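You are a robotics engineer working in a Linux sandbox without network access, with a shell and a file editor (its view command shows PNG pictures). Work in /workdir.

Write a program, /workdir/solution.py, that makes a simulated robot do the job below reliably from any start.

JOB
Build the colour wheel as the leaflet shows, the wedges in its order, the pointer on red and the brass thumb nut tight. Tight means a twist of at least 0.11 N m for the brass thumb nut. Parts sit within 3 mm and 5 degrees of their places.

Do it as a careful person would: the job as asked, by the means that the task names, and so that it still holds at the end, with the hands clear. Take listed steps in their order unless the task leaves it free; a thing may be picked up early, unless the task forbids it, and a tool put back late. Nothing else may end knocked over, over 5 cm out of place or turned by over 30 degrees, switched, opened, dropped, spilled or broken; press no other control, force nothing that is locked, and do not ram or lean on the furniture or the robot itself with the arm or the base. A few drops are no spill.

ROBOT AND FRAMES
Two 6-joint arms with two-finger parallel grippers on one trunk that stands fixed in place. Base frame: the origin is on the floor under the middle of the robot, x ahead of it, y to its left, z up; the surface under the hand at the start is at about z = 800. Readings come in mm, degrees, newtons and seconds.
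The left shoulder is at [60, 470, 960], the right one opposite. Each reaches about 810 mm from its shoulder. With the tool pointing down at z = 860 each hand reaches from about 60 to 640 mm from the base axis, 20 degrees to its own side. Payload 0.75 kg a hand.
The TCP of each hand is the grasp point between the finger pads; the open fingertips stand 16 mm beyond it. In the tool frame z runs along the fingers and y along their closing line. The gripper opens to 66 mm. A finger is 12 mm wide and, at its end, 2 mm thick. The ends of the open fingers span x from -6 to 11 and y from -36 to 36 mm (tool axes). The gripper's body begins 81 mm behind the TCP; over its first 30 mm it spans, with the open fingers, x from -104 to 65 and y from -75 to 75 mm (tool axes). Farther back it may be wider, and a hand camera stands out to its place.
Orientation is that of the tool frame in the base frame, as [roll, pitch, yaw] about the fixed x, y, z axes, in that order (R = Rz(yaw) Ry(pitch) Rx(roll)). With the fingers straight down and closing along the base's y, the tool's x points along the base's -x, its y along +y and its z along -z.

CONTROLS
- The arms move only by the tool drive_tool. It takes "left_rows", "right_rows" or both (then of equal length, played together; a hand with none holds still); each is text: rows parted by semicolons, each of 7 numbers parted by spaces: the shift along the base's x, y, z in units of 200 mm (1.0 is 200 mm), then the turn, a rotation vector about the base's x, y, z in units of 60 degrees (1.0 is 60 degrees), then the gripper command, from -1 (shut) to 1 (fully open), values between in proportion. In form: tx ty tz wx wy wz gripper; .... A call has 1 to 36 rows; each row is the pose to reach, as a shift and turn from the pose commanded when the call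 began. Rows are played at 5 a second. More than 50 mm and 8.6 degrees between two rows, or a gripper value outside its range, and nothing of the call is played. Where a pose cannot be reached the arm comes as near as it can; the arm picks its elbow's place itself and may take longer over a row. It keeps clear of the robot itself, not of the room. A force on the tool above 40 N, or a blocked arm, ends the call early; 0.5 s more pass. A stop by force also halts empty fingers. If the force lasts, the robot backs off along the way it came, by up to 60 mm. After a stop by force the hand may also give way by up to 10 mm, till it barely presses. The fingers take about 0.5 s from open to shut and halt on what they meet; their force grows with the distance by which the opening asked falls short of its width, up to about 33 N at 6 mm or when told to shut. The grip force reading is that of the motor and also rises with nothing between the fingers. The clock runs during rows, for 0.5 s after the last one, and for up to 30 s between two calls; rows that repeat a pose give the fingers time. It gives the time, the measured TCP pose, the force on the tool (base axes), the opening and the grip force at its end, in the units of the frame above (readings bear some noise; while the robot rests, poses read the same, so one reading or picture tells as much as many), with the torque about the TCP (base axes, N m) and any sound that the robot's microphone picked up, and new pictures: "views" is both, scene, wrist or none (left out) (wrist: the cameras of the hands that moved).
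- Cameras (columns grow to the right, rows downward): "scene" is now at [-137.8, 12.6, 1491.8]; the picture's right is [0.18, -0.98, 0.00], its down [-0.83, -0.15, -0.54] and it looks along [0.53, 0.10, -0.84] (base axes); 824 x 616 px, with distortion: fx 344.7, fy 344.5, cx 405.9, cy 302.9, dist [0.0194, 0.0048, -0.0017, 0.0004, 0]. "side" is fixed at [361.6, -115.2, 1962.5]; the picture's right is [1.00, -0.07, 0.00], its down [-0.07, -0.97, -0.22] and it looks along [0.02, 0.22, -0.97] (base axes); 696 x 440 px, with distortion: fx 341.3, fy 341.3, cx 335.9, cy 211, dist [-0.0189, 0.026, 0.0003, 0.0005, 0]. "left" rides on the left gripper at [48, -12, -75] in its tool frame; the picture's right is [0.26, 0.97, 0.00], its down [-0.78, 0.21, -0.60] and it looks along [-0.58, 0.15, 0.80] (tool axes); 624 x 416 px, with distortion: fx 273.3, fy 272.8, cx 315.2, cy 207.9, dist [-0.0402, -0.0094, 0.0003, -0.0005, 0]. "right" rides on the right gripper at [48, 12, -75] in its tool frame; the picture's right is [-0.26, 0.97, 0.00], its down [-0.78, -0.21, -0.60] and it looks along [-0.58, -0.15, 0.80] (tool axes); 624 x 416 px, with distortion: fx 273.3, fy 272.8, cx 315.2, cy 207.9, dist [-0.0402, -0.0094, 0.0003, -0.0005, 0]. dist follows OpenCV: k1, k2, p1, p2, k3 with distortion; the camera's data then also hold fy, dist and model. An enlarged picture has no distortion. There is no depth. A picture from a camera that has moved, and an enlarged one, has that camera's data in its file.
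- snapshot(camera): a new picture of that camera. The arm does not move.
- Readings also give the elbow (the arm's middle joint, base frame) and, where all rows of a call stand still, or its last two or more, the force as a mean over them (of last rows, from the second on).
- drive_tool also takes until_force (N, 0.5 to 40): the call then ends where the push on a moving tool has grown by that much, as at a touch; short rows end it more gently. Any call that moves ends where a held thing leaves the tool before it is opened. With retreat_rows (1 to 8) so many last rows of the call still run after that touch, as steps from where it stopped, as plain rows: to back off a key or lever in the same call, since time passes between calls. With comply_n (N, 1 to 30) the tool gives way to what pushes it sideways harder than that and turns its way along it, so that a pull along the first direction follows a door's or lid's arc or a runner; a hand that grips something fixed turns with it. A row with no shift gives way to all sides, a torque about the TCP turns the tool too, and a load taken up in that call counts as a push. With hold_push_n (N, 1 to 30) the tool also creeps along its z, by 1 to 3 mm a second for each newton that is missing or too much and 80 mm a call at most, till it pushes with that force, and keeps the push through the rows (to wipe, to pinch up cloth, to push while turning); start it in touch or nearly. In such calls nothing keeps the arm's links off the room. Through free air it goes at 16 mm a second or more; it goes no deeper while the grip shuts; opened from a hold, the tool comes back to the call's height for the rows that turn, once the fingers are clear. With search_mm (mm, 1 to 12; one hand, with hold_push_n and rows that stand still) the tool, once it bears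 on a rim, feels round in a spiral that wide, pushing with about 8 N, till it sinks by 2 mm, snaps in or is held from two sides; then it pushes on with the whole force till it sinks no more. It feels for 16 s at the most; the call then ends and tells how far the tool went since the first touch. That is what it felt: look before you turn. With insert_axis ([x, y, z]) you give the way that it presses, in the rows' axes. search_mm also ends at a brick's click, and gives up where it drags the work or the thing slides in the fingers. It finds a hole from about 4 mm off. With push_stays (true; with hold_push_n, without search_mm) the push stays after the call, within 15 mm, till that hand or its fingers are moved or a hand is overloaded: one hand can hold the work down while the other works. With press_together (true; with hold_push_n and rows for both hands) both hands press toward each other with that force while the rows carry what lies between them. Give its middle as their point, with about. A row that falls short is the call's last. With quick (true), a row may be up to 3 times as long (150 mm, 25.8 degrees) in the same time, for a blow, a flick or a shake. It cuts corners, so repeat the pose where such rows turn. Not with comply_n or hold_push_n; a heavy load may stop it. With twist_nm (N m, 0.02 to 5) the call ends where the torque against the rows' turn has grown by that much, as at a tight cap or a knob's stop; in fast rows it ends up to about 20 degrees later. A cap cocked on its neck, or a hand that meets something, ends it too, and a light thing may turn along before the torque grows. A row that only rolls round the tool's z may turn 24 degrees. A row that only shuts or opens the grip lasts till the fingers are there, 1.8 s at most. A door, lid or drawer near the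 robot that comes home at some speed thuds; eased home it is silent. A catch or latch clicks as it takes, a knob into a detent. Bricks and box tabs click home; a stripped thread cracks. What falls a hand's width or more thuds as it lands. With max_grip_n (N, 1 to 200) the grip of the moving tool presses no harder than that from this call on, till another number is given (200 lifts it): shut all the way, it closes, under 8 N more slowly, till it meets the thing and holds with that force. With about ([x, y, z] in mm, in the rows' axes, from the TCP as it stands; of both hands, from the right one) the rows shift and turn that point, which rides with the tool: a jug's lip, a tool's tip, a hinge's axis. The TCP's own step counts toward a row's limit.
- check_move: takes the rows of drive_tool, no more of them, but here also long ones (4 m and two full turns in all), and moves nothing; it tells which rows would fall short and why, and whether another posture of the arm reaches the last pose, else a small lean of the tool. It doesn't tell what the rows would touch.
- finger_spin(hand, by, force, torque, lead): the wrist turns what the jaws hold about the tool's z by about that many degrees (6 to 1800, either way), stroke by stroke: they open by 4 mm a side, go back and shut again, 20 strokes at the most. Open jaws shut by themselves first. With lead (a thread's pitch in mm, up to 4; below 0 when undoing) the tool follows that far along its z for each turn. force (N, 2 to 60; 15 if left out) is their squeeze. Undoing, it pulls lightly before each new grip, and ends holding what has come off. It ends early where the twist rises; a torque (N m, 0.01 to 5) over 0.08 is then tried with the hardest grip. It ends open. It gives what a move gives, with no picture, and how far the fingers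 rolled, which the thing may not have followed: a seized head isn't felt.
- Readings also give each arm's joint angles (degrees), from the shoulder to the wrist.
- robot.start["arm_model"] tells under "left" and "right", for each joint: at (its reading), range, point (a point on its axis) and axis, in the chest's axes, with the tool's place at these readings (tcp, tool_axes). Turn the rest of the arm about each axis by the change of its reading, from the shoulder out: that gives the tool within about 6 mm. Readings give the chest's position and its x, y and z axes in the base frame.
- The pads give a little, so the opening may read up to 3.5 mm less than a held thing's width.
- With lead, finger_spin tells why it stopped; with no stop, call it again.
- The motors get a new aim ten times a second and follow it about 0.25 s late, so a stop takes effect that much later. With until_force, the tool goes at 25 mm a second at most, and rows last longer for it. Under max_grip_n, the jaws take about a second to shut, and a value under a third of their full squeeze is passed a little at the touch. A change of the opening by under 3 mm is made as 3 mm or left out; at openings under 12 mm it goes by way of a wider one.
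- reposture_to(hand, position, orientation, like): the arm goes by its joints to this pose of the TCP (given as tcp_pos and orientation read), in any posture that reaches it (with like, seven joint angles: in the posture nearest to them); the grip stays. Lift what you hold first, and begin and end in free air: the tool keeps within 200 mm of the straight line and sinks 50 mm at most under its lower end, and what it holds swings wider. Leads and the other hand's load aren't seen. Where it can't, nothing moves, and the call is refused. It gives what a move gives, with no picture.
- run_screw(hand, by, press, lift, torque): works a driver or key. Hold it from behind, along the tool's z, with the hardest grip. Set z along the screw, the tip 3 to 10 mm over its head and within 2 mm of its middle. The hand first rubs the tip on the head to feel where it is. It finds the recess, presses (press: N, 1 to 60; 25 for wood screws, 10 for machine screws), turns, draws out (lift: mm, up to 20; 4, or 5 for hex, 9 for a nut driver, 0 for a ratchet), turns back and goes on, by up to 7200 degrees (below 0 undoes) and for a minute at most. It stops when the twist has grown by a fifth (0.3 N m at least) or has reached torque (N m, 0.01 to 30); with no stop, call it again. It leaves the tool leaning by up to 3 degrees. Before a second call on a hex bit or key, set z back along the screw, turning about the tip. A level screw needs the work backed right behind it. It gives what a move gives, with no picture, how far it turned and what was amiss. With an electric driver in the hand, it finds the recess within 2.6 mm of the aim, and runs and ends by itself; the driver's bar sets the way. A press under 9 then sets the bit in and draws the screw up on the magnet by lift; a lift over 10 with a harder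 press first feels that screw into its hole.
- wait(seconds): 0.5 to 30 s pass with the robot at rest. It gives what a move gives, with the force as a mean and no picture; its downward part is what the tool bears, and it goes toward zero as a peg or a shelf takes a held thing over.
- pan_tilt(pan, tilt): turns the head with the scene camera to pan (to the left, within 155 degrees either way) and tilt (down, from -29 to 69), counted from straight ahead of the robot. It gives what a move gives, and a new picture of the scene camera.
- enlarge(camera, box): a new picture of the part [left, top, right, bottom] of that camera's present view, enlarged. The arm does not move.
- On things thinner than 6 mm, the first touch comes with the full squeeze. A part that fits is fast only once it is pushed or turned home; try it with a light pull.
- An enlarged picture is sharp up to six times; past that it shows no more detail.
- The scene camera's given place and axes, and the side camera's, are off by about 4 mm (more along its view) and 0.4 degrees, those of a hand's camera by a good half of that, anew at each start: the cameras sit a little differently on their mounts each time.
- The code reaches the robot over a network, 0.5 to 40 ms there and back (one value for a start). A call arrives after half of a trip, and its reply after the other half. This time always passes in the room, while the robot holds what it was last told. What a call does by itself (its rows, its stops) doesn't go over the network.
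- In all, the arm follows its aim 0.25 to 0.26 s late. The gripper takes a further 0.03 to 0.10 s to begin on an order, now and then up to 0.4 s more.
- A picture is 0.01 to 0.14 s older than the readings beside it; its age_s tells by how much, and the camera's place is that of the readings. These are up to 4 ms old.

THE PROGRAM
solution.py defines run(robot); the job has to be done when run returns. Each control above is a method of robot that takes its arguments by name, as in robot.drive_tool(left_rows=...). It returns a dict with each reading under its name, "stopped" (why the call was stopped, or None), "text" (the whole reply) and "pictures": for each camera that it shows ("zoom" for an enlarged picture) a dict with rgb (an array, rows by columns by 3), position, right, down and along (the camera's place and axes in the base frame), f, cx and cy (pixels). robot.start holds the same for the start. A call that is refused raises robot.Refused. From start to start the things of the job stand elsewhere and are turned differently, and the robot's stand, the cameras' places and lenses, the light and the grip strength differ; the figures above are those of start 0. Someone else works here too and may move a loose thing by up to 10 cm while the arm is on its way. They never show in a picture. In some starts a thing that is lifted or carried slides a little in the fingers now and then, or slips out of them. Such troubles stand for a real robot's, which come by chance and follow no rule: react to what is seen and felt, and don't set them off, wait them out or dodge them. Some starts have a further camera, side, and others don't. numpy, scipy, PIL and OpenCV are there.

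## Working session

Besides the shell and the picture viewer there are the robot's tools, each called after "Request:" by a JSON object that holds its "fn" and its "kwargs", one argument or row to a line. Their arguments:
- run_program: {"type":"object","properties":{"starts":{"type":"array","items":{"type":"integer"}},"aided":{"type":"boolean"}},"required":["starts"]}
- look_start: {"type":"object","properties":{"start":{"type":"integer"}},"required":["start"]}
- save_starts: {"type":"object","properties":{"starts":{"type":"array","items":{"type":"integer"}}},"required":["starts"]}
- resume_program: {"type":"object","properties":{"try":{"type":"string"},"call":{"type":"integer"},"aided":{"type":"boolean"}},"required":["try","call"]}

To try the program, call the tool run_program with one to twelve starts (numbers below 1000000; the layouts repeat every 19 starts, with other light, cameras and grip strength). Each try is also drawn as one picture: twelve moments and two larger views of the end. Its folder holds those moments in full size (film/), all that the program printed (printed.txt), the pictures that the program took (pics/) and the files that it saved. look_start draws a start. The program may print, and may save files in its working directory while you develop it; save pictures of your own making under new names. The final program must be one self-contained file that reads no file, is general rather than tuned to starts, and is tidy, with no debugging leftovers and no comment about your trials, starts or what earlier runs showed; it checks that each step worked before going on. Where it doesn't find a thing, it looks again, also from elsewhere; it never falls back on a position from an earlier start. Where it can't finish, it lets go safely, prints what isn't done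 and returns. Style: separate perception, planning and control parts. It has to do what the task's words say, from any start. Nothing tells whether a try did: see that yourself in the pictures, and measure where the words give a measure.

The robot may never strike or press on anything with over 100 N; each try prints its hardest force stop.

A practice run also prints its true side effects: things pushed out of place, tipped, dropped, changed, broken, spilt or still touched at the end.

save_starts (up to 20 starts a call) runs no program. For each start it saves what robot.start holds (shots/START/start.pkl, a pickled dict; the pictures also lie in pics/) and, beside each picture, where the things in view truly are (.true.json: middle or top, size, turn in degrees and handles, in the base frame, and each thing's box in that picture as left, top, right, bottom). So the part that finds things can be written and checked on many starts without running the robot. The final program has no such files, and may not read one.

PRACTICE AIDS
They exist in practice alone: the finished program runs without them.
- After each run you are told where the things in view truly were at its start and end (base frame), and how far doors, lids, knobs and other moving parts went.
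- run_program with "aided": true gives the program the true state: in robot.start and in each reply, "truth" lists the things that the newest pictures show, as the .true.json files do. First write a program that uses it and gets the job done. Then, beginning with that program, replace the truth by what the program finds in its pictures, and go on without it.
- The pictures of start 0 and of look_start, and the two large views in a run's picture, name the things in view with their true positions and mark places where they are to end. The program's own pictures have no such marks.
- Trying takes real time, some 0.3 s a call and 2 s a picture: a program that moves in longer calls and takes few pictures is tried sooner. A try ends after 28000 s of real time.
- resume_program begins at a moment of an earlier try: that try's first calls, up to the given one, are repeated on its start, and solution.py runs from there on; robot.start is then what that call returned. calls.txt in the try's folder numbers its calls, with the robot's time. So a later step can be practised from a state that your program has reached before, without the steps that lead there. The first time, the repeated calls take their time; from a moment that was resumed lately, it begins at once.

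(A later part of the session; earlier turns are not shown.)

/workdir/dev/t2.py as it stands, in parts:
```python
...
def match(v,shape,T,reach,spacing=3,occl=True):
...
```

View /workdir/v/m.png

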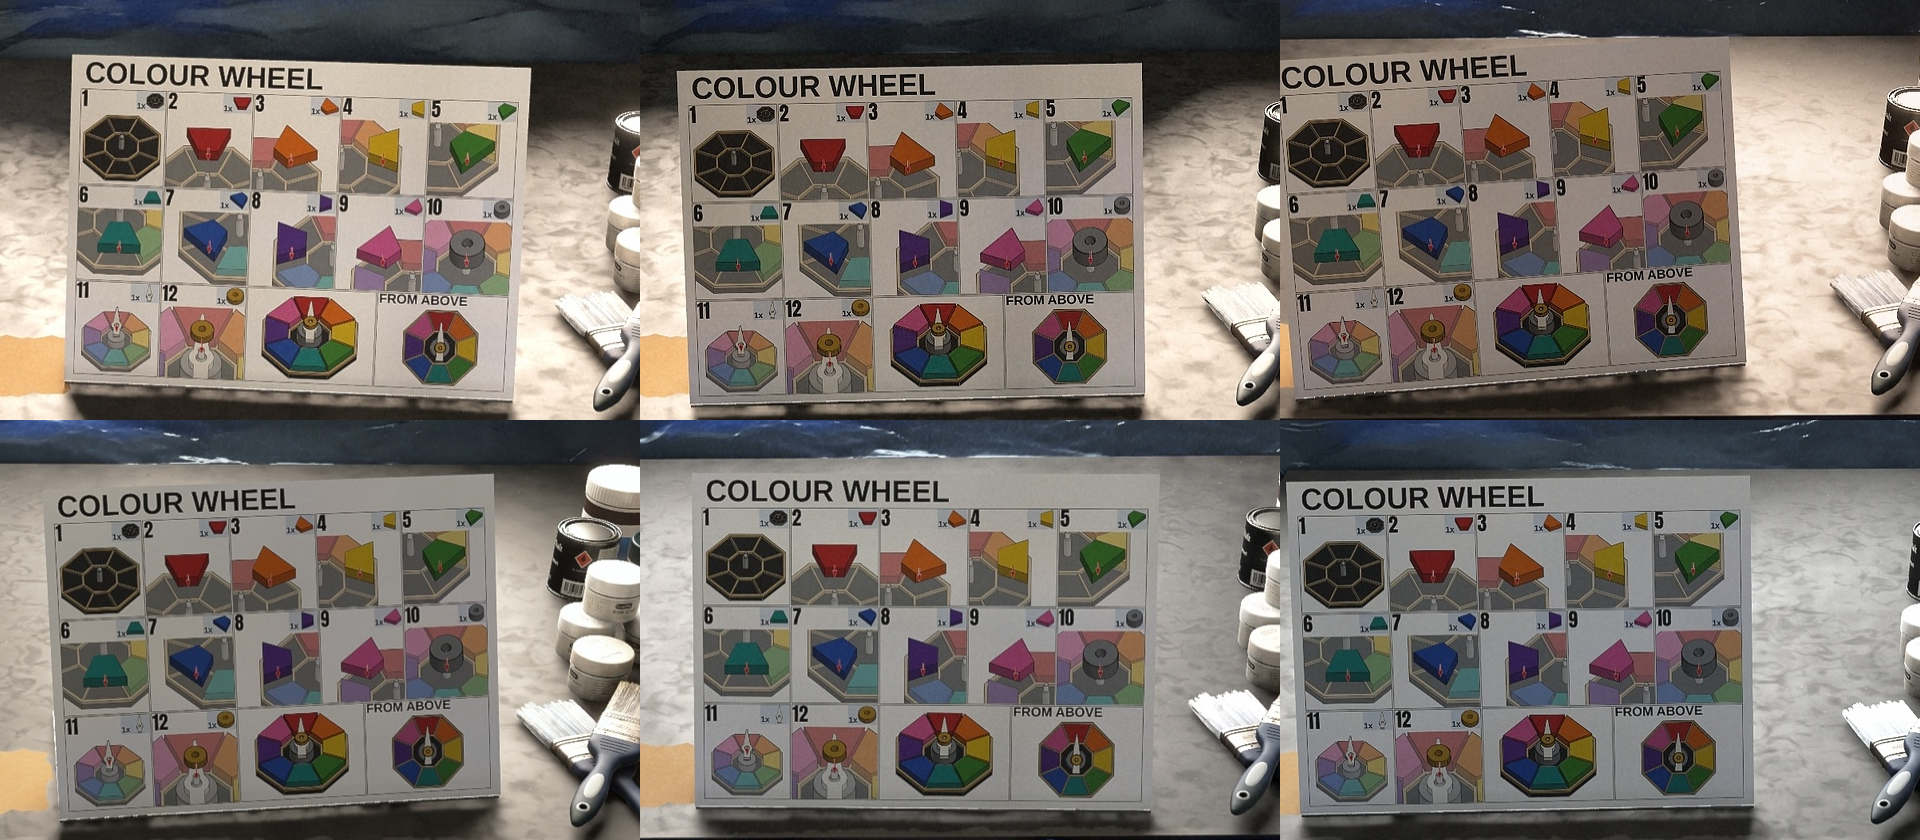

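```bash
cd /workdir/runs; f(){ cut -c1-150 $1/log.txt | grep -v -e '^survey' -e neighbour -e '^board' -e TRUE; }; f 025_start16 | grep -n -e 'plan yellow' | head; f 025_start16 | sed -n '/plan yellow/,/plan green/p'; echo; f 025_start13 | grep -B8 -A22 STOP | head -60; echo; f 025_start10 | grep -B8 -A28 STOP | head -60
```

```text
60:== plan yellow left 4.5 take lean 26 gap 65 seat
67:== plan yellow left 1.9  seat
203:== plan yellow right 0.8 take lean 15 gap 65 seat
211:== plan yellow right 0.6  seat
== plan yellow left 4.5 take lean 26 gap 65 seat
28 part yellow 0.81/0.81 [549.  276.3 819.3] tilt 4.0 [ -6.5 -15.2   1.1] [-1.6 -0.6  1.8]
29 part yellow 0.75/0.75 [547.5 276.5 824.1] tilt 2.8 [-1.5  0.2  4.8] [-4.5  4.3 -1.1]
   at [-1.   0.9 -0.5] [0.2 0.1 0.1] F [4.0, -3.0, -4.2]
   shut 47.2 47.0 31.0
30 held 0.80/0.80 40 [-1.1 -0.1 17.8] [-2.7 -0.1  2.2] [ 1.5 -5.2 -0.3] gap 47.2
CHECKPOINT 96 place t 182.9 cpu 15
== plan yellow left 1.9  seat
31 held 0.82/0.82 45 [-1.7  0.6 16.6] [-0.6  0.7 -1.2] [1.1 0.1 0.5] gap 47.2
32 tray l 0.84 95 [-3. -5.  2.] [-1.3 -0.6 -0.9] t 188.4
   at [-0.2  0.2 -1.2] [0.3 0.1 0.1] F [10.0, -15.8, -2.5]
33 held 0.78/0.78 43 [-1.6  0.7 16.7] [0.1 0.1 0.1] [1.1 0.1 0.4] gap 47.2
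34 tray l 0.87 66 [-0.3 -1.  -0.2] [ 0.1 -0.  -0.3] t 190.8
   at [ 0.2  0.8 -0.9] [ 0.1  0.  -0.1] F [10.3, -16.9, -3.1]
   at [1.6 0.1 2.6] [-0.1 -0.4 -0. ] F [3.0, -4.0, 5.6]
   at [-0.6 -0.9  0.1] [-0.3 -0.2  0.2] F [12.1, -20.4, -3.2]
   at [1.6 0.1 4.6] [-0.7 -0.5  0.3] F [-12.7, 24.2, 1.0]
35 tray l 0.70 165 [0.6 1.7 0.7] [-0.3  0.2  0.7] t 206.0
36 SEAT yellow 0.92/0.92 off 2.5 [ 1.5 -0.1  0.9] [4.8 0.7 0.8]
CHECKPOINT 109 <lambda> t 206.0 cpu 15
== plan green right 1.9 take lean 5 gap 65 seat
== plan yellow right 0.8 take lean 15 gap 65 seat
98 tray r 0.81 319 [-0.4  0.3 -1.5] [-0.6 -0.4  0.1] t 486.9
99 part yellow 0.99/0.99 [467.7 -45.3 839.8] tilt 4.2 [ 1.  -0.1  4.8] [ 1.6 -3.9  0.9]
100 part yellow 1.00/1.00 [467.4 -45.2 839.4] tilt 4.3 [-0.3  0.  -0.4] [0.5 0.1 0.1]
   at [ 0.4 -1.  -0.2] [ 0.3 -0.5 -0. ] F [-0.2, 0.0, -6.2]
   shut 45.7 47.0 30.7
101 held 0.95/0.95 45 [-0.6 -0.4 17.3] [-2.7 -0.4  1.8] [-0.2  0.2 -0.2] gap 45.7
CHECKPOINT 259 place t 495.6 cpu 33
== plan yellow right 0.6  seat
102 held 0.98/0.98 47 [-0.1 -0.4 16.6] [ 0.5  0.  -0.7] [0.3 1.7 0.1] gap 45.7
103 tray r 0.65 145 [-0.   0.   0.5] [ 0.2 -0.  -0.1] t 498.1
   at [-0.1  0.3 -2.6] [-0.1  0.1  0.1] F [-12.4, -17.0, -0.7]
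104 held 0.98/0.98 46 [-0.1 -0.4 16.7] [-0.   0.   0.1] [ 0.1 -0.1 -0. ] gap 45.7
105 tray r 0.66 107 [-0.3  0.1 -1.2] [-0.1  1.2  0.5] t 502.0
   at [-0.  -0.4 -2.4] [-0.3  0.3 -0.4] F [-3.9, -2.2, 2.1]
   at [-1.1  0.9  1.2] [ 0.1 -0.1 -0.2] F [16.2, 21.2, -0.7]
   at [-1.3 -1.6  2. ] [-0.4  0.3 -0.3] F [-19.4, -24.1, 2.6]
   at [-1.  -0.8  3. ] [ 0.1  0.3 -0.4] F [11.1, 14.3, 1.1]
106 tray r 0.75 298 [1.2 0.7 0.9] [-0.2 -0.9 -0.3] t 515.0
107 SEAT yellow 0.95/0.95 off 1.4 [-0.  -0.5  0.8] [-2.  -0.4  0.1]
CHECKPOINT 272 inspect t 515.0 cpu 35
108 wheel 0.70 466 [467.5  22.3 816.9] yaw 0.0
109 SEAT red 0.87/0.92 off 1.1 [-0.5  0.1 -0.1] [0.8 0.9 0.2]
110 SEAT orange 0.94/0.94 off 0.7 [ 0.5  0.7 -0.4] [0.3 1.1 0.5]
111 SEAT yellow 0.99/0.99 off 0.5 [ 0.1 -0.5  0.4] [0.3 0.2 0.4]
112 SEAT green 0.96/0.96 off 0.8 [-0.4  0.2 -1.1] [ 0.7 -1.4 -0.3]
113 SEAT teal 0.96/0.96 off 0.8 [ 0.9 -0.1  0.6] [-0.3 -1.2  0.1]
114 SEAT blue 0.99/0.99 off 1.0 [-0.1 -0.5 -1.2] [-0.4 -1.2  0.6]
115 SEAT purple 0.98/0.98 off 0.2 [-0.  -0.1 -0.1] [ 0.1 -0.1  0.3]
116 SEAT pink 0.97/0.97 off 0.8 [ 0.3 -0.6  0. ] [-0.4  1.2 -0.4]
CHECKPOINT 275 draw_near t 523.2 cpu 37
117 tray l 0.75 271 [-0.   4.8 -2.1] [-0.5 -0.3  1.8] t 532.2
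   at [ 0.6 -1.3  2. ] [-0.8 -0.1  0.1] F [-2.1, 2.5, 3.5]
   at [ 0.3 -3.6  2. ] [-0.8 -0.3 -0.3] F [17.2, -20.0, -0.4]
CHECKPOINT 286 inspect t 546.7 cpu 37
118 wheel 0.71 440 [446.4  46.9 815.7] yaw -5.1
119 SEAT red 0.91/0.91 off 1.0 [ 0.2 -0.6 -0. ] [0.1 1.3 0.2]
120 SEAT orange 0.98/0.98 off 0.8 [ 0.3  0.4 -0.2] [-0.1  1.2  0.4]
121 SEAT yellow 0.98/0.98 off 0.5 [-0.1 -0.1  0.1] [-0.3 -0.8 -0.3]
122 SEAT green 0.96/0.96 off 0.8 [ 0.1 -0.4 -0. ] [ 0.6 -1.6 -0.2]
123 SEAT teal 0.89/0.89 off 1.3 [ 0.9 -0.1  0.3] [-0.6 -1.6  0.6]
124 SEAT blue 0.99/0.99 off 1.1 [ 0.  -0.7 -1.4] [-0.3 -1.4  0.3]
125 SEAT purple 0.92/0.98 off 0.2 [ 0.2 -0.5 -0.6] [0.1 0.2 0.1]
126 SEAT pink 0.96/0.96 off 0.9 [ 0.2 -0.3  0.1] [-0.7  1.3 -0.7]
CHECKPOINT 289 <lambda> t 552.2 cpu 38
== plan hub left 0.1 take lean 4 gap 66 seat
127 part hub 1.00/1.00 [467.1 387.8 823.7] tilt 1.0 [1.2 5.8 2.8] [ 0.4 -1.9 -0. ]
== plan hub left 0.1 take lean 4 gap 66 seat
128 part hub 0.93/0.93 [465.5 389.5 822.3] tilt 0.4 [-1.6  1.7 -1.4] [-0.5  1.3  0. ]
== plan hub left 0.1 take lean 5 gap 66 seat
129 part hub 0.99/0.99 [467.5 387.9 823.8] tilt 1.0 [ 2.  -1.7  1.5] [ 0.4 -1.3  0. ]
130 part hub 0.86/0.86 [465.3 389.1 822.3] tilt 0.9 [-2.2  1.2 -1.5] [-0.4  1.8  0. ]
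   at [-0.8 -0.1  0. ] [ 0.   0.2 -0.1] F [2.2, 0.2, 3.3]
   shut 48.2 50.0 30.9
131 held 0.96/0.96 58 [ 2.3  0.3 13.9] [-1.   0.3 -0.2] [0.3 1.  0. ] gap 48.2
CHECKPOINT 307 place t 604.5 cpu 40
== plan hub left 0.1  seat
132 tray l 0.79 216 [ 1.1  6.1 -1.2] [ 0.4 -0.3  1.9] t 608.8
133 held 0.94/0.94 54 [ 2.8  0.5 13.4] [ 0.5  0.2 -0.6] [1.4 0.7 0.1] gap 48.2
134 tray l 0.78 187 [-0.3 -1.4 -1.1] [-0.8  0.3  0.2] t 616.2
   at [-0.5 -0.2 -2.9] [0.  0.2 0.1] F [-3.6, 3.7, 1.1]
135 held 0.95/0.95 55 [ 2.8  0.5 13.1] [ 0.1 -0.  -0.2] [ 0. -0. -0.] gap 48.2
136 tray l 0.71 181 [-0.5  0.2 -0.1] [-0.1 -0.1 -0.2] t 620.0
   at [ 0.4  0.3 -0.5] [-0.  -0.1 -0.1] F [13.4, -16.2, 0.2]
   at [ 0.2  0.9 -0.7] [ 0.  -0.   0.2] F [4.9, -5.4, 4.2]
   at [-0.6 -0.4  0.8] [-0.  -0.1  0.1] F [2.8, -3.3, 4.2]
   at [-0.8 -0.3  1.2] [-0.  -0.1 -0.1] F [2.9, -5.5, 5.3]
   at [-1.  -0.3  1.4] [-0.1 -0.  -0.1] F [0.8, -3.5, 5.5]
   at [-1.1 -0.4  2.7] [-0.1 -0.1 -0.1] F [0.4, -3.0, 6.4]
   at [-1.1 -0.3  2.3] [-0.1 -0.1 -0.2] F [2.0, -3.7, 9.2]
137 tray l 0.68 305 [ 0.2 -0.1 -0.3] [0.2 0.  0.1] t 637.4
138 SEAT hub 1.00/1.00 off 0.9 [-0.1 -0.1  2.7] [0.7 0.2 5.1]
CHECKPOINT 325 <lambda> t 637.4 cpu 43
== plan pointer right 3.4 take lean 9 gap 36 spot [384.2 -76.7 814. ] tilt 0
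139 part pointer 0.88/0.88 [ 545.7 -383.9  812. ] tilt 8.0 [ 1.7 -3.2  0.7] [0.1 4.3 0.1]
140 part pointer 0.91/0.91 [ 544.9 -384.8  813.8] tilt 4.9 [-0.8 -0.9  1.8] [-3.   0.9  0.1]
   at [-0.1  0.4  0.3] [-0.  0.  0.] F [1.5, 0.9, 4.2]
   shut 16.9 18.0 30.8
141 held 0.96/0.96 47 [27.9 -0.4 16.8] [ 1.8 -0.4 -0.6] [-0.5  3.4 -0.4] gap 16.9
CHECKPOINT 336 place t 662.1 cpu 45
== plan pointer right 2.8  spot [384.2 -76.7 814. ] tilt 0
CHECKPOINT 341 <lambda> t 674.9 cpu 46
== plan pointer left 0.7 take lean 15 gap 36 seat
142 part pointer 0.91/0.91 [387.1 -76.8 820.3] tilt 5.1 [ 2.9 -0.1  6.3] [ 1.6 -4.8 -0.4]
143 part pointer 0.90/0.90 [386.1 -77.5 820.9] tilt 8.0 [-1.  -0.7  0.6] [ 1.8 -2.5 -0.2]
   at [ 0.8 -0.2 -0.2] [ 0.  -0.5  0.5] F [0.9, -3.0, 3.4]
   shut 16.9 18.0 30.8
144 held 0.88/0.88 42 [26.   0.1 18.8] [ 0.6  0.1 -0.8] [ 0.9  0.2 -0.2] gap 16.9
CHECKPOINT 354 place t 703.1 cpu 48
== plan pointer left 0.2  seat
145 held 0.89/0.89 46 [26.   0.2 18.8] [ 0.1  0.1 -0. ] [ 0.8 -0.2  0.4] gap 16.9
146 tray l 0.74 134 [ 0.1 -2.8  2.3] [-0.4 -0.2 -0.6] t 706.2
   at [-0.4 -0.9 -1. ] [ 0.1 -0.  -0.2] F [2.3, -4.7, 3.7]
147 held 0.87/0.87 46 [26.1  0.2 18.8] [ 0. -0. -0.] [ 0.6 -0.3  0.2] gap 16.9
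148 tray l 0.70 123 [-0.2 -0.5  0.2] [-0.  -0.3 -0.2] t 709.9
   at [-0.4 -0.1 -0.3] [-0.4  0.2 -0.1] F [7.9, -12.7, -2.0]
   at [0.  0.3 0.3] [-0.1 -0.  -0.1] F [2.3, -4.1, 4.6]
   at [-0.3 -0.7  8. ] [-0.2 -0.5 -0. ] F [0.9, -2.8, 15.1]
   at [-1.7 -1.1  7.9] [-0.4 -0.4  0.1] F [-9.9, 8.3, 12.0]
   at [-2.3 -2.5  7.8] [-0.3 -0.2  0.1] F [-4.8, 0.5, 13.3]
   at [-1.4 -2.9 -0.2] [-0.   0.2 -0.5] F [1.8, -8.3, 10.2]
   at [-0.3  0.1  1.8] [-0.  -0.  -0.5] F [3.6, -5.1, 7.4]
149 tray l 0.66 221 [-0.1 -0.1  0.1] [0.3 0.3 0.4] t 728.7
150 SEAT pointer 0.81/0.81 off 1.7 [0.1 0.5 2.4] [ 0.2  0.3 -0.5]
CHECKPOINT 372 <lambda> t 728.7 cpu 51
== plan nut left 0.1 take lean 2 gap 46 seat
151 part nut 0.83/0.79 [387.2 374.9 819.7] tilt 1.4 [1.9 2.1 1.2] [-1.2  0.8  0. ]
152 part nut 0.83/0.83 [386.5 374.9 819.5] tilt 0.6 [-0.7 -0.  -0.2] [-0.7  0.5  0. ]
   at [-1.  -0.7 -0.7] [-0.1  0.1  0. ] F [4.6, -2.5, -3.4]
   shut 26.6 28.0 30.7
153 held 0.79/0.79 50 [2.9 0.4 8.3] [ 0.5  0.4 -0.8] [ 0.3 -0.5 -0. ] gap 26.6
CHECKPOINT 383 place t 745.5 cpu 52
== plan nut left 0.1  seat
154 held 0.94/0.94 60 [2.9 0.5 8.3] [0. 0. 0.] [-0.7 -0.5  0.1] gap 26.6
155 tray l 0.80 283 [ 0.3  3.8 -1.8] [ 0.  -0.4  0.4] t 751.0
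   at [-0.2  0.1 -1.6] [ 0.  -0.2 -0.3] F [17.7, -21.0, 1.9]
156 held 0.93/0.93 59 [2.9 0.5 8.3] [0. 0. 0.] [-0.  0.  0.] gap 26.6
157 tray l 0.77 262 [ 0.4 -0.1  0.1] [ 0.1  0.1 -0.2] t 753.1
   at [-0.1 -0.1  0.9] [-0.1 -0.   0.3] F [-15.7, 18.6, -4.2]
   at [-0.6  0.   2.5] [-0.2  0.3  0.3] F [7.9, -10.0, 13.1]
CHECKPOINT 395 tighten t 766.8 cpu 53
158 tray l 0.64 321 [-0.9 -0.3 -0.4] [-0.6 -0.7  1.1] t 778.8
159 tray l 0.64 321 [-0.4  0.1 -0.2] [-0.  0. -0.] t 780.6
160 SEAT nut 0.88/0.88 off 0.4 [-0.  -0.3  8.7] [0.1 0.2 5.1]
   at [0.6 0.6 0.8] [0.2 0.2 0.2] F [14.8, -17.1, 0.1]
   nut start q6 -155 lean 0.3 Tw 0.05 Fz 6.7 gap 26.6 [446.6  48.2 891.7]
   nut end q6 154 lean 0.7 Tw -0.05 Fz 6.3 gap 26.6 [445.7  49.8 890.6]
161 tray l 0.57 270 [-0.   2.5 -0.2] [0.1 0.3 1. ] t 798.6
162 SEAT nut 0.85/0.85 off 0.3 [ 0.  -0.4  8. ] [-0.   0.2  4.1]
   at [ 0.  -0.1  0. ] [ 0.1 -0.3  0.1] F [17.8, -21.8, 1.7]
   nut start q6 -155 lean 0.1 Tw -0.01 Fz 2.8 gap 27.0 [446.3  50.3 892.4]
   nut end q6 154 lean 0.3 Tw -0.02 Fz 0.3 gap 26.6 [445.7  50.2 891.4]
163 tray l 0.58 281 [-0.4  0.6 -0.3] [0.1 0.3 0.2] t 814.2
164 SEAT nut 0.85/0.85 off 0.2 [ 0.3 -0.4  6.6] [-0.   0.2  3.8]
   at [-0.7 -0.3 -0.4] [-0.2 -0.1  0.2] F [5.7, -5.4, 4.7]
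   nut start q6 -155 lean 0.3 Tw -0.02 Fz 0.7 gap 27.4 [446.   51.6 888.6]
   nut end q6 154 lean 0.3 Tw -0.04 Fz 1.5 gap 26.6 [445.5  50.7 887.1]
165 tray l 0.59 280 [-0.8  0.8 -0.2] [ 0.1  0.3 -1.3] t 833.0
166 SEAT nut 0.80/0.80 off 0.4 [ 0.1 -0.6  6.1] [-0.1  0.3  5.1]
   at [-0.2  0.3 -1.2] [0.1 0.2 0.1] F [1.6, -3.6, -4.2]
   nut start q6 -155 lean 0.1 Tw -0.01 Fz 6.4 gap 27.0 [445.2  51.7 891.2]
   nut end q6 154 lean 0.1 Tw -0.06 Fz 3.2 gap 26.6 [445.1  50.9 888.7]
167 tray l 0.57 275 [ 0.2 -0.1 -0.2] [0.  0.4 1.1] t 852.0
168 SEAT nut 0.84/0.83 off 0.4 [-0.2 -0.4  4.7] [-0.   0.2  4. ]
   at [ 0.6  0.4 -1.1] [0.1 0.  0.2] F [5.1, -6.2, 4.9]
   nut start q6 -155 lean 0.3 Tw -0.01 Fz 4.4 gap 27.0 [444.9  52.3 887.1]
   nut end q6 154 lean 1.2 Tw -0.03 Fz 2.1 gap 26.6 [442.4  53.8 885.2]
169 tray l 0.55 258 [-0.4  2.3 -0.3] [ 0.1  0.4 -0.8] t 868.0
170 SEAT nut 0.76/0.76 off 0.5 [-0.3 -0.5  3.5] [-0.1  0.3  4.9]
   at [0.2 0.1 1.4] [0.3 0.1 0.1] F [17.7, -20.5, 1.3]
   nut start q6 -155 lean 0.2 Tw -0.02 Fz 2.3 gap 27.4 [444.5  53.9 890.3]
   nut end q6 154 lean 0.3 Tw -0.04 Fz 3.7 gap 26.6 [444.4  53.1 888.5]
171 tray l 0.58 280 [-0.7  0.3 -0.1] [ 0.   0.4 -0.3] t 882.9
172 SEAT nut 0.86/0.84 off 0.6 [-0.3 -0.5  2.7] [-0.1  0.2  5.2]
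   at [-0.4  0.5 -0. ] [-0.2  0.2  0.2] F [-0.4, 0.2, 2.7]
   nut start q6 -155 lean 0.3 Tw 0.01 Fz 3.3 gap 27.4 [444.1  54.2 888.7]
   STOP 485 drive_tool stopped in row 11 (left hand): the torque grew by the amount asked; the commanded pose is now the measured one
   nut end q6 46 lean 0.5 Tw 0.17 Fz 0.0 gap 26.6 [444.3  53.3 886.5]
173 tray l 0.71 349 [ 0.2  1.  -0.5] [ 0.3  0.1 -0.3] t 901.8
174 SEAT nut 0.88/0.87 off 0.3 [-0.2 -0.3  2. ] [0.5 1.2 5.4]
   at [-0.6  0.7 -0.3] [0.4 0.3 0.1] F [-1.0, 1.5, -5.4]
   twist 0.207 0.165 lag 0.50 Fz 8.7 gap 26.3 [445.5  52.4 888.1]
   twist 0.225 0.186 lag 0.81 Fz 7.6 gap 26.3 [445.5  52.4 888. ]
   twist 0.210 0.203 lag 0.88 Fz 7.1 gap 26.3 [445.5  52.3 888. ]
   twist 0.227 0.268 lag 0.89 Fz 8.0 gap 26.3 [445.5  52.3 888. ]
CHECKPOINT 519 inspect t 927.4 cpu 62
175 wheel 0.68 542 [444.6  52.9 815.3] yaw -4.7
176 SEAT red 0.93/0.97 off 1.0 [ 0.1 -0.6  0.1] [0.1 1.1 0.3]
177 SEAT orange 1.00/1.00 off 0.7 [ 0.4  0.4 -0.3] [0.1 1.2 0.3]
178 SEAT yellow 0.99/0.99 off 0.5 [-0.2 -0.2  0.2] [-0.1 -0.6 -0.4]
179 SEAT green 0.97/0.97 off 0.8 [ 0.  -0.1 -0.4] [ 0.7 -1.4 -0.6]
180 SEAT teal 0.92/0.92 off 0.9 [ 0.8 -0.   0.6] [-0.7 -1.2  0.6]
181 SEAT blue 0.98/0.98 off 1.0 [-0.  -0.9 -1.5] [-0.4 -1.3  0.5]
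182 SEAT purple 0.87/1.00 off 0.2 [ 0.2 -0.4 -0.5] [-0.   0.3 -0.1]
183 SEAT pink 0.94/0.94 off 0.9 [ 0.2 -0.4  0. ] [-0.7  1.2 -0.7]
184 SEAT pointer 0.89/0.89 off 1.2 [-0.3  0.2  0.3] [-1.  -1.3  0.6]
185 SEAT nut 0.83/0.83 off 0.4 [-3.7 -0.3  4.2] [ 0.2 -0.1  4.7]
END undone [] cpu 64

5 part red 0.96/0.96 [ 644.9 -189.6  818.9] tilt 6.5 [17.6  1.4 -7.7] [ 2.8 -0.6  2. ]
6 part red 0.92/0.92 [ 645.7 -189.9  818.4] tilt 6.6 [ 0.9 -0.3 -0.5] [-0.3  0.2 -0.4]
   at [-0.5 -0.6 -0.4] [-0.1  0.   0. ] F [-21.2, -11.0, 1.0]
   shut 48.0 50.468037431535464 9.7
7 slant
8 held 0.86/0.86 76 [14.1  0.6 10.6] [-0.5  0.6 -0.3] [-4.3 -0.   1.1] gap 48.0
CHECKPOINT 32 place t 67.5 cpu 11
== plan red right 7.2  spot [ 592.6 -311.2  826.2] tilt 15
   STOP 33 drive_tool stopped in row 12 (right hand): the held thing left the tool; the commanded pose is now the measured one
TROUBLE the right arm stopped early: stopped in row 12 (right hand): the held thing left the tool; the commanded pose is now the measured one
CHECKPOINT 33 recover t 71.8 cpu 11
9 held 0.01/0.17 12 [13.2 -0.  11.4] [-0.8 -0.6  0.7] [ 0.1 -0.4  0.8] gap 0.0
10 wheel 1.00 502 [516.5 -31.4 816.9] yaw -0.6
11 wheel 1.00 502 [516.5 -31.4 816.9] yaw -0.6
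CHECKPOINT 49 <lambda> t 92.9 cpu 20
== plan red right 4.8 take lean 36 gap 65 seat
12 part red 0.95/0.95 [ 594.3 -311.1  824.7] tilt 2.2 [8.5 3.1 9.5] [ 2.9 -3.   1.1]
13 part red 0.99/0.99 [ 593.5 -310.8  823.8] tilt 1.5 [-0.8  0.3 -0.8] [-0.8  0.4 -0. ]
   at [-0.4 -0.   0.3] [0.1 0.  0.1] F [-0.2, 0.9, 4.0]
   shut 45.6 47.0 32.4
14 held 0.97/0.97 45 [-0.1 -0.4 16.1] [-0.1 -0.4  0.9] [-1.   1.6 -0.9] gap 45.6
CHECKPOINT 57 place t 116.2 cpu 20
== plan red right 3.7  seat
15 held 0.97/0.97 44 [ 0.9 -0.4 14.5] [ 1.  -0.  -1.6] [ 1.6 -1.1  1.1] gap 45.6
16 tray r 0.89 197 [-4.6  3.9 -1.7] [1.3 0.7 1.1] t 125.7
   at [ 0.4 -0.6 -1.1] [-0.4 -0.1 -0.1] F [21.3, 14.8, -3.0]
17 held 0.74/0.74 34 [ 1.  -0.5 14.6] [ 0.  -0.1  0.1] [-0.1 -0.3  0.1] gap 45.6
18 tray r 0.90 147 [-0.9  0.3  0.1] [-0.1  0.1  0.3] t 128.3
   at [ 1.  -1.2  2. ] [ 0.4 -0.2 -0.2] F [-20.8, -13.5, 0.6]
   at [ 0.8 -0.6  1. ] [ 0.  -0.2  0.1] F [-19.3, -12.2, 3.1]
   at [ 1.  -1.6 -0.5] [-0.1  0.  -0.2] F [24.4, 15.1, -2.9]
--
169 SEAT nut 0.86/0.86 off 0.3 [ 0.3 -0.1  4.5] [-0.1 -0.4  9. ]
   at [-0.3  0.1  1.2] [ 0.  -0.1  0.1] F [16.4, 16.0, -1.2]
   nut start q6 -155 lean 5.6 Tw 0.02 Fz 2.3 gap 27.3 [490.6 -65.7 891.4]
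   nut end q6 154 lean 5.4 Tw -0.04 Fz 0.3 gap 26.7 [490.9 -65.8 888.2]
170 tray r 0.64 288 [-0.2 -0.1  0. ] [-0.   0.4  0.2] t 1024.2
171 SEAT nut 0.89/0.89 off 0.1 [ 0.2 -0.   3.5] [-0.1 -0.4  8.8]
   at [ 0.1  0.4 -1.1] [-0.1 -0.1  0.1] F [-0.8, -1.4, 1.8]
   nut start q6 -155 lean 4.6 Tw -0.00 Fz 0.7 gap 27.3 [491.1 -65.1 888.2]
   STOP 536 drive_tool stopped in row 14 (right hand): the torque grew by the amount asked; the commanded pose is now the measured one
   nut end q6 93 lean 4.7 Tw 0.18 Fz 2.6 gap 26.7 [490.6 -64.5 883.6]
172 tray r 0.67 312 [ 0.6 -1.5  0.1] [-0.2 -0.1  0.6] t 1043.5
173 SEAT nut 0.84/0.80 off 0.6 [-0.3  0.5  2.8] [-0.3  0.4  8.2]
   at [ 0.4 -0.6  7.5] [ 0.5 -0.5 -0.6] F [1.4, 2.7, -5.6]
   at [-0.2 -0.2  0.2] [-0.4  0.2  0.2] F [-17.5, -16.3, -2.7]
   twist 0.240 0.223 lag 0.77 Fz 12.2 gap 27.0 [492.2 -63.7 889.6]
174 tray r 0.73 393 [-1.   0.5 -1.2] [ 0.1  0.3 -0.1] t 1070.0
   at [ 0.7 -0.5 -0.4] [ 0.  -0.  -0.1] F [2.8, 2.9, 4.9]
   at [-0.5 -3.8 -0.9] [-0.6  0.6 -0.4] F [-22.3, -23.6, 1.0]
CHECKPOINT 572 inspect t 1083.8 cpu 80
175 wheel 0.61 514 [524.6 -35.8 811.7] yaw -5.9
176 wheel 0.61 516 [524.4 -35.8 811.9] yaw -5.9
177 wheel 0.60 508 [524.7 -35.8 811.6] yaw -5.9
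178 SEAT red 0.71/0.85 off 0.7 [0.  0.3 0. ] [ 1.1 -0.   0.1]
179 SEAT orange 0.93/0.93 off 1.1 [-0.4  0.6 -0.2] [0.6 1.  0.3]
180 SEAT yellow 1.00/1.00 off 0.8 [-0.3 -0.6  0.3] [0.8 0.5 0.2]
181 SEAT green 0.98/0.98 off 1.3 [-0.3 -0.4 -0.7] [ 0.7 -0.8 -0.6]
182 SEAT teal 0.90/0.90 off 0.5 [1.2 0.1 1. ] [-0.2 -0.7  0. ]
183 SEAT blue 0.96/0.96 off 1.0 [ 0.1 -0.7 -0.8] [-0.8 -1.1  0.7]

CHECKPOINT 344 place t 659.3 cpu 38
== plan nut left 2.0  spot [336.9   3.4 820. ] tilt 0
CHECKPOINT 349 <lambda> t 673.6 cpu 38
== plan nut right 0.0 take lean 0 gap 46 seat
121 part nut 0.92/0.92 [341.1   2.1 819.1] tilt 0.4 [ 4.2 -1.4 -0.9] [   0.4    0.4 -150. ]
122 part nut 0.86/0.83 [341.5   1.9 819.5] tilt 0.6 [ 0.3 -0.1  0.5] [   1.     0.6 -150. ]
   at [ 0.2  0.  -0.4] [ 0.3 -0.   0.2] F [10.2, 18.2, -1.7]
   shut 26.4 28.0 33.0
   STOP 362 drive_tool stopped in row 7 (right hand): the held thing left the tool; the commanded pose is now the measured one
TROUBLE the right arm stopped early: stopped in row 7 (right hand): the held thing left the tool; the commanded pose is now the measured one
CHECKPOINT 362 recover t 703.5 cpu 40
123 wheel 0.67 457 [ 419.  -135.2  815. ] yaw -0.1
124 wheel 0.67 457 [ 418.9 -135.2  815.1] yaw -0.1
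125 SEAT red 0.86/0.92 off 1.3 [ 0.7  0.7 -0.6] [0.5 1.4 0.5]
126 SEAT orange 0.93/0.93 off 1.9 [0.  0.8 0.3] [1.3 1.2 1.4]
127 SEAT yellow 0.97/0.97 off 1.3 [-0.2  0.3 -0.4] [0.5 0.7 1.2]
128 SEAT green 0.81/0.81 off 0.5 [-0.3  0.5 -0.6] [-0.2  0.2 -0.4]
129 SEAT teal 0.93/0.93 off 1.3 [0.7 0.8 0.1] [-0.  -0.7 -0.3]
130 SEAT blue 0.93/0.93 off 1.7 [ 0.1 -0.4 -0.7] [-2.1 -1.4  1.6]
131 SEAT purple 0.99/0.99 off 0.5 [ 0.3 -0.2 -0. ] [-0.6  0.3 -0.1]
132 SEAT pink 0.97/0.97 off 0.4 [ 0.3 -0.5 -0.4] [-0.4  0.5 -0.1]
133 SEAT pointer 0.87/0.87 off 0.9 [-0.5  0.3  0.2] [-0.3 -1.2  0.3]
CHECKPOINT 374 <lambda> t 717.5 cpu 44
== plan nut right 0.0 take lean 0 gap 46 seat
134 part nut 0.86/0.84 [340.9   2.9 820.2] tilt 1.9 [ 7.6 -2.6  1.4] [ 1.4 -0.7  0. ]
135 part nut 0.86/0.83 [340.3   2.5 819.4] tilt 0.9 [-0.7 -0.4 -0.7] [-1.   0.3 -0. ]
   at [-0.7 -0.3 -1.3] [-0.3  0.3  0. ] F [-1.7, -4.1, 5.5]
   shut 26.2 28.0 32.9
136 held 0.79/0.79 53 [ 2.2 -0.4  6.9] [-0.3 -0.4 -1.7] [ 0.2 -0.7  0. ] gap 26.2
CHECKPOINT 383 place t 738.4 cpu 45
== plan nut right 0.0  seat
137 held 0.64/0.64 43 [ 2.1 -0.3  6.9] [-0.1  0.   0. ] [-0.2 -0.5 -0. ] gap 26.2
138 tray r 0.74 234 [ 3.1 -0.8  0.3] [ 0.4 -0.2  0.1] t 744.8
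   at [-0.6 -0.2 -1.1] [-0.  0.  0.] F [-1.0, -0.2, 3.0]
139 held 0.67/0.66 45 [ 2.1 -0.3  6.9] [ 0.   0.  -0.1] [-0. -0. -0.] gap 26.2
140 tray r 0.74 212 [0.1 0.2 0. ] [-0.  -0.3 -0.1] t 747.7
   at [-0.1 -0.  -0.9] [ 0.2 -0.1 -0. ] F [12.4, 10.9, -0.3]
--
153 SEAT nut 0.71/0.71 off 0.4 [ 0.8 -0.3  3.2] [ 0.2 -0.5  8.1]
   at [ 0.1  1.1 -0.5] [ 0.2 -0.5  0.3] F [0.0, -0.8, 1.2]
   nut start q6 -155 lean 0.7 Tw -0.04 Fz 1.6 gap 26.9 [ 415.4 -142.7  888.8]
   nut end q6 154 lean 0.6 Tw 0.01 Fz 3.9 gap 26.6 [ 415.9 -142.9  887.8]
154 tray r 0.61 273 [-0.4 -0.3 -0.8] [-0.1  0.3 -0.4] t 888.1
155 SEAT nut 0.75/0.72 off 0.6 [ 1.1 -0.4  2.1] [ 0.  -0.2  8.5]
   at [ 0.2 -0.1  0.2] [ 0.1  0.  -0.3] F [1.2, 1.8, 2.1]
   nut start q6 -155 lean 0.0 Tw 0.03 Fz 7.2 gap 26.9 [ 414.5 -143.3  888.2]
   STOP 496 drive_tool stopped in row 14 (right hand): the torque grew by the amount asked; the commanded pose is now the measured one
   nut end q6 69 lean 0.2 Tw -0.09 Fz -2.1 gap 27.0 [ 417.  -145.6  886.9]
156 tray r 0.64 326 [ 2.8 -2.3 -0.8] [ 0.3  0.2 -1.6] t 907.6
157 SEAT nut 0.83/0.76 off 0.3 [-0.4 -0.2  1.3] [ 0.4  0.5 10.1]
   at [-0.1  0.4  1.2] [ 0.2 -0.1 -0.2] F [2.1, 2.9, 4.0]
   twist 0.273 0.289 lag 1.23 Fz 11.7 gap 26.7 [ 418.1 -142.1  888. ]
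CHECKPOINT 516 inspect t 924.3 cpu 56
158 wheel 0.67 580 [ 417.  -143.7  813.6] yaw -9.6
159 SEAT red 0.81/0.92 off 1.1 [ 0.5  0.1 -0.9] [-0.6  1.7 -0.3]
160 SEAT orange 0.91/0.94 off 0.5 [ 0.1 -0.   0.2] [0.3 0.6 0.4]
161 SEAT yellow 1.00/1.00 off 0.6 [ 0.1 -0.  -0.2] [ 0.4 -0.2  0.6]
162 SEAT green 0.97/0.97 off 1.6 [ 0.1  0.9 -0.9] [ 1.1 -1.9 -1.4]
163 SEAT teal 0.92/0.92 off 1.6 [1.1 0.8 0.7] [ 0.6 -1.2 -0.7]
164 SEAT blue 0.96/0.96 off 1.0 [-0.1 -0.8 -0.9] [-0.2 -1.1  0.5]
```

```bash
cd /workdir/dev; cat > t36.py <<'E'
import re,glob,numpy as np,sys
H=[];G=[]
for f in sorted(sum([glob.glob(f'/workdir/runs/{r}*/log.txt') for r in sys.argv[1:]],[])):
    prev=''
    for l in open(f):
        m=re.match(r'(\d+) SEAT (\w+) ([\d.]+)/([\d.]+) off ([\d.]+) \[(.*)\] \[(.*)\]',l)
        if m and m[2] not in('nut','hub','pointer'):
            d=np.array(m[6].split(),float); w=np.array(m[7].split(),float); row=(f[14:-8],m[1],m[2],float(m[3]),float(m[5]),float(np.hypot(*w[:2]).round(1)),float(d[2]),float(w[2]))
            (H if ' tray ' in prev else G).append(row)
        prev=l
for n,X in (('hand',H),('head',G)):
    a=np.array([r[4:7] for r in X]); print(n,len(X),'pct50/90/97',np.percentile(a,[50,90,97],axis=0).round(1).tolist())
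    for r in X:
        if r[4]>2.0 or r[5]>3.0: print('  ',r)
E
python3 t36.py 015 018 020 025
```

```text
hand 190 pct50/90/97 [[1.4, 1.0, 0.2], [2.6, 2.2, 2.0], [4.5, 3.0, 3.0]]
   ('015_start0', '86', 'pink', 0.92, 6.2, 2.2, 7.7, 1.0)
   ('015_start2', '24', 'orange', 0.89, 5.7, 1.2, 3.1, -0.9)
   ('015_start4', '12', 'red', 0.87, 2.2, 1.1, 0.3, -1.0)
   ('015_start6', '51', 'teal', 0.85, 1.1, 3.2, 1.0, -0.5)
   ('018_start1', '24', 'orange', 0.87, 2.1, 0.4, -0.6, -0.5)
   ('018_start12', '25', 'orange', 0.96, 2.7, 0.7, -0.3, 0.6)
   ('018_start12', '45', 'green', 0.91, 2.4, 2.6, -0.2, -0.6)
   ('018_start16', '24', 'orange', 0.93, 2.2, 0.2, -0.8, -0.0)
   ('018_start23', '24', 'orange', 0.88, 2.2, 1.1, -0.3, 1.0)
   ('018_start23', '36', 'yellow', 0.9, 2.3, 1.2, -1.5, -0.6)
   ('018_start23', '45', 'green', 0.95, 4.9, 2.7, 6.1, -0.6)
   ('018_start38', '21', 'orange', 0.95, 2.3, 0.8, 3.4, 0.4)
   ('018_start38', '48', 'teal', 0.73, 1.9, 3.3, -0.3, -1.3)
   ('018_start38', '66', 'purple', 0.91, 2.2, 1.6, 0.1, -0.3)
   ('020_start12', '22', 'orange', 0.93, 2.2, 0.9, -0.6, 0.8)
   ('020_start12', '70', 'purple', 0.97, 2.1, 2.0, 1.5, 0.1)
   ('020_start13', '29', 'orange', 0.93, 3.3, 0.2, -0.7, -0.1)
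   ('020_start5', '28', 'orange', 0.95, 4.7, 1.9, -3.3, 0.6)
   ('020_start5', '56', 'orange', 0.84, 3.7, 1.2, -1.4, 1.1)
   ('020_start5', '65', 'orange', 0.89, 3.9, 1.6, -1.3, 1.4)
   ('020_start8', '13', 'red', 0.86, 2.6, 0.2, -1.4, 0.4)
   ('020_start8', '31', 'orange', 0.91, 2.2, 0.6, 2.3, 0.3)
   ('020_start8', '61', 'teal', 0.86, 2.1, 2.8, -0.0, -1.5)
   ('020_start9', '13', 'red', 0.85, 2.3, 0.6, -1.1, -0.5)
   ('020_start9', '27', 'orange', 0.87, 4.4, 1.1, -2.2, 1.2)
   ('020_start9', '46', 'orange', 0.92, 3.9, 2.7, -1.8, 1.0)
   ('020_start9', '55', 'orange', 0.95, 4.8, 3.0, -2.1, 1.9)
   ('020_start9', '64', 'orange', 0.94, 4.4, 2.9, -1.8, 0.8)
   ('020_start9', '77', 'orange', 0.94, 5.3, 2.8, -2.5, 0.8)
   ('020_start9', '86', 'orange', 0.91, 4.1, 3.0, -1.9, 1.3)
   ('020_start9', '95', 'orange', 0.9, 4.3, 3.1, -2.2, 0.7)
   ('020_start9', '104', 'orange', 0.94, 4.3, 3.0, -2.0, 0.7)
   ('025_start10', '13', 'red', 0.71, 2.3, 0.5, -0.3, 0.1)
   ('025_start10', '55', 'teal', 0.78, 2.4, 0.9, -0.0, -0.2)
   ('025_start13', '65', 'teal', 0.9, 2.1, 0.7, 0.2, 0.2)
   ('025_start16', '36', 'yellow', 0.92, 2.5, 4.9, 0.9, 0.8)
   ('025_start16', '92', 'yellow', 0.9, 3.7, 4.2, 3.0, 1.6)
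   ('025_start3', '37', 'yellow', 0.96, 2.5, 2.1, 0.6, -0.4)
   ('025_start5', '30', 'orange', 0.91, 3.7, 2.4, -3.9, 1.2)
   ('025_start5', '93', 'pink', 0.88, 2.2, 1.9, 0.8, -0.2)
   ('025_start9', '27', 'orange', 0.95, 3.0, 2.1, -2.9, 1.4)
   ('025_start9', '90', 'pink', 0.89, 2.3, 1.5, 1.8, -1.7)
head 412 pct50/90/97 [[0.8, 1.1, -0.2], [1.4, 1.7, 0.7], [1.7, 2.1, 1.1]]
   ('018_start12', '136', 'teal', 0.94, 2.2, 1.4, 0.1, 0.3)
   ('025_start16', '90', 'yellow', 0.99, 5.8, 4.9, 3.1, 1.1)
```

```bash
cd /workdir/dev; ls; wc -l *.py; cat build.sh
```

```text
a_geom.py
armdata.pkl
b19.sh
b_shapes.py
build.sh
c_track.py
d_find.py
dbg.py
e1.py
e2.py
e3.py
e4.py
e5.py
e6.py
e7.py
e8.py
e9.py
e_hand.py
e_hand2.py
ed.py
k_kin.py
k_kin_old.py
lib.py
meas.py
mont.py
o0.pkl
o1.pkl
old
p_plan.py
q_arm.py
r0.txt
r1.txt
r_job.py
ref0.pkl
ref1.pkl
s1.py
t1.py
t10.py
t11.py
t12.py
t13.py
t14.py
t15.py
t16.py
t17.py
t18.py
t19.py
t2.py
t20.py
t21.py
t22.py
t23.py
t24.py
t25.py
t26.py
t27.py
t28.py
t29.py
t3.py
t30.py
t31.py
t32.py
t33.py
t34.py
t35.py
t36.py
t4.py
t5.py
t6.py
t7.py
t8.py
t9.py
x0.py
x1.py
x10.py
x11.py
x2.py
x3.py
x4.py
x5.py
x6.py
x7.py
x8.py
x9.py
xx.py
y0.py
z_run.py
   116 a_geom.py
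   272 b_shapes.py
   270 c_track.py
   149 d_find.py
    84 dbg.py
    34 e1.py
    18 e2.py
    27 e3.py
    17 e4.py
   216 e5.py
    40 e6.py
    10 e7.py
    32 e8.py
    11 e9.py
    31 e_hand.py
    98 e_hand2.py
     8 ed.py
   119 k_kin.py
    69 k_kin_old.py
    41 lib.py
    21 meas.py
     9 mont.py
   378 p_plan.py
   197 q_arm.py
   704 r_job.py
    15 s1.py
    12 t1.py
    25 t10.py
    22 t11.py
    23 t12.py
    28 t13.py
    10 t14.py
     7 t15.py
    10 t16.py
    14 t17.py
    22 t18.py
     9 t19.py
    54 t2.py
     6 t20.py
    16 t21.py
    11 t22.py
    19 t23.py
     6 t24.py
     4 t25.py
    12 t26.py
     7 t27.py
     5 t28.py
     9 t29.py
    17 t3.py
    16 t30.py
    11 t31.py
     9 t32.py
    12 t33.py
    21 t34.py
    26 t35.py
    14 t36.py
    15 t4.py
    37 t5.py
    22 t6.py
    22 t7.py
    15 t8.py
    10 t9.py
    47 x0.py
    63 x1.py
    23 x10.py
     9 x11.py
    20 x2.py
     6 x3.py
    35 x4.py
    44 x5.py
    15 x6.py
    10 x7.py
    12 x8.py
    27 x9.py
    10 xx.py
     6 y0.py
     6 z_run.py
  3897 total
#!/bin/bash
cd /workdir/dev; cat a_geom.py b_shapes.py c_track.py d_find.py e_hand.py e_hand2.py k_kin.py p_plan.py q_arm.py r_job.py dbg.py "$@" > ../solution.py; python3 -m py_compile ../solution.py
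```

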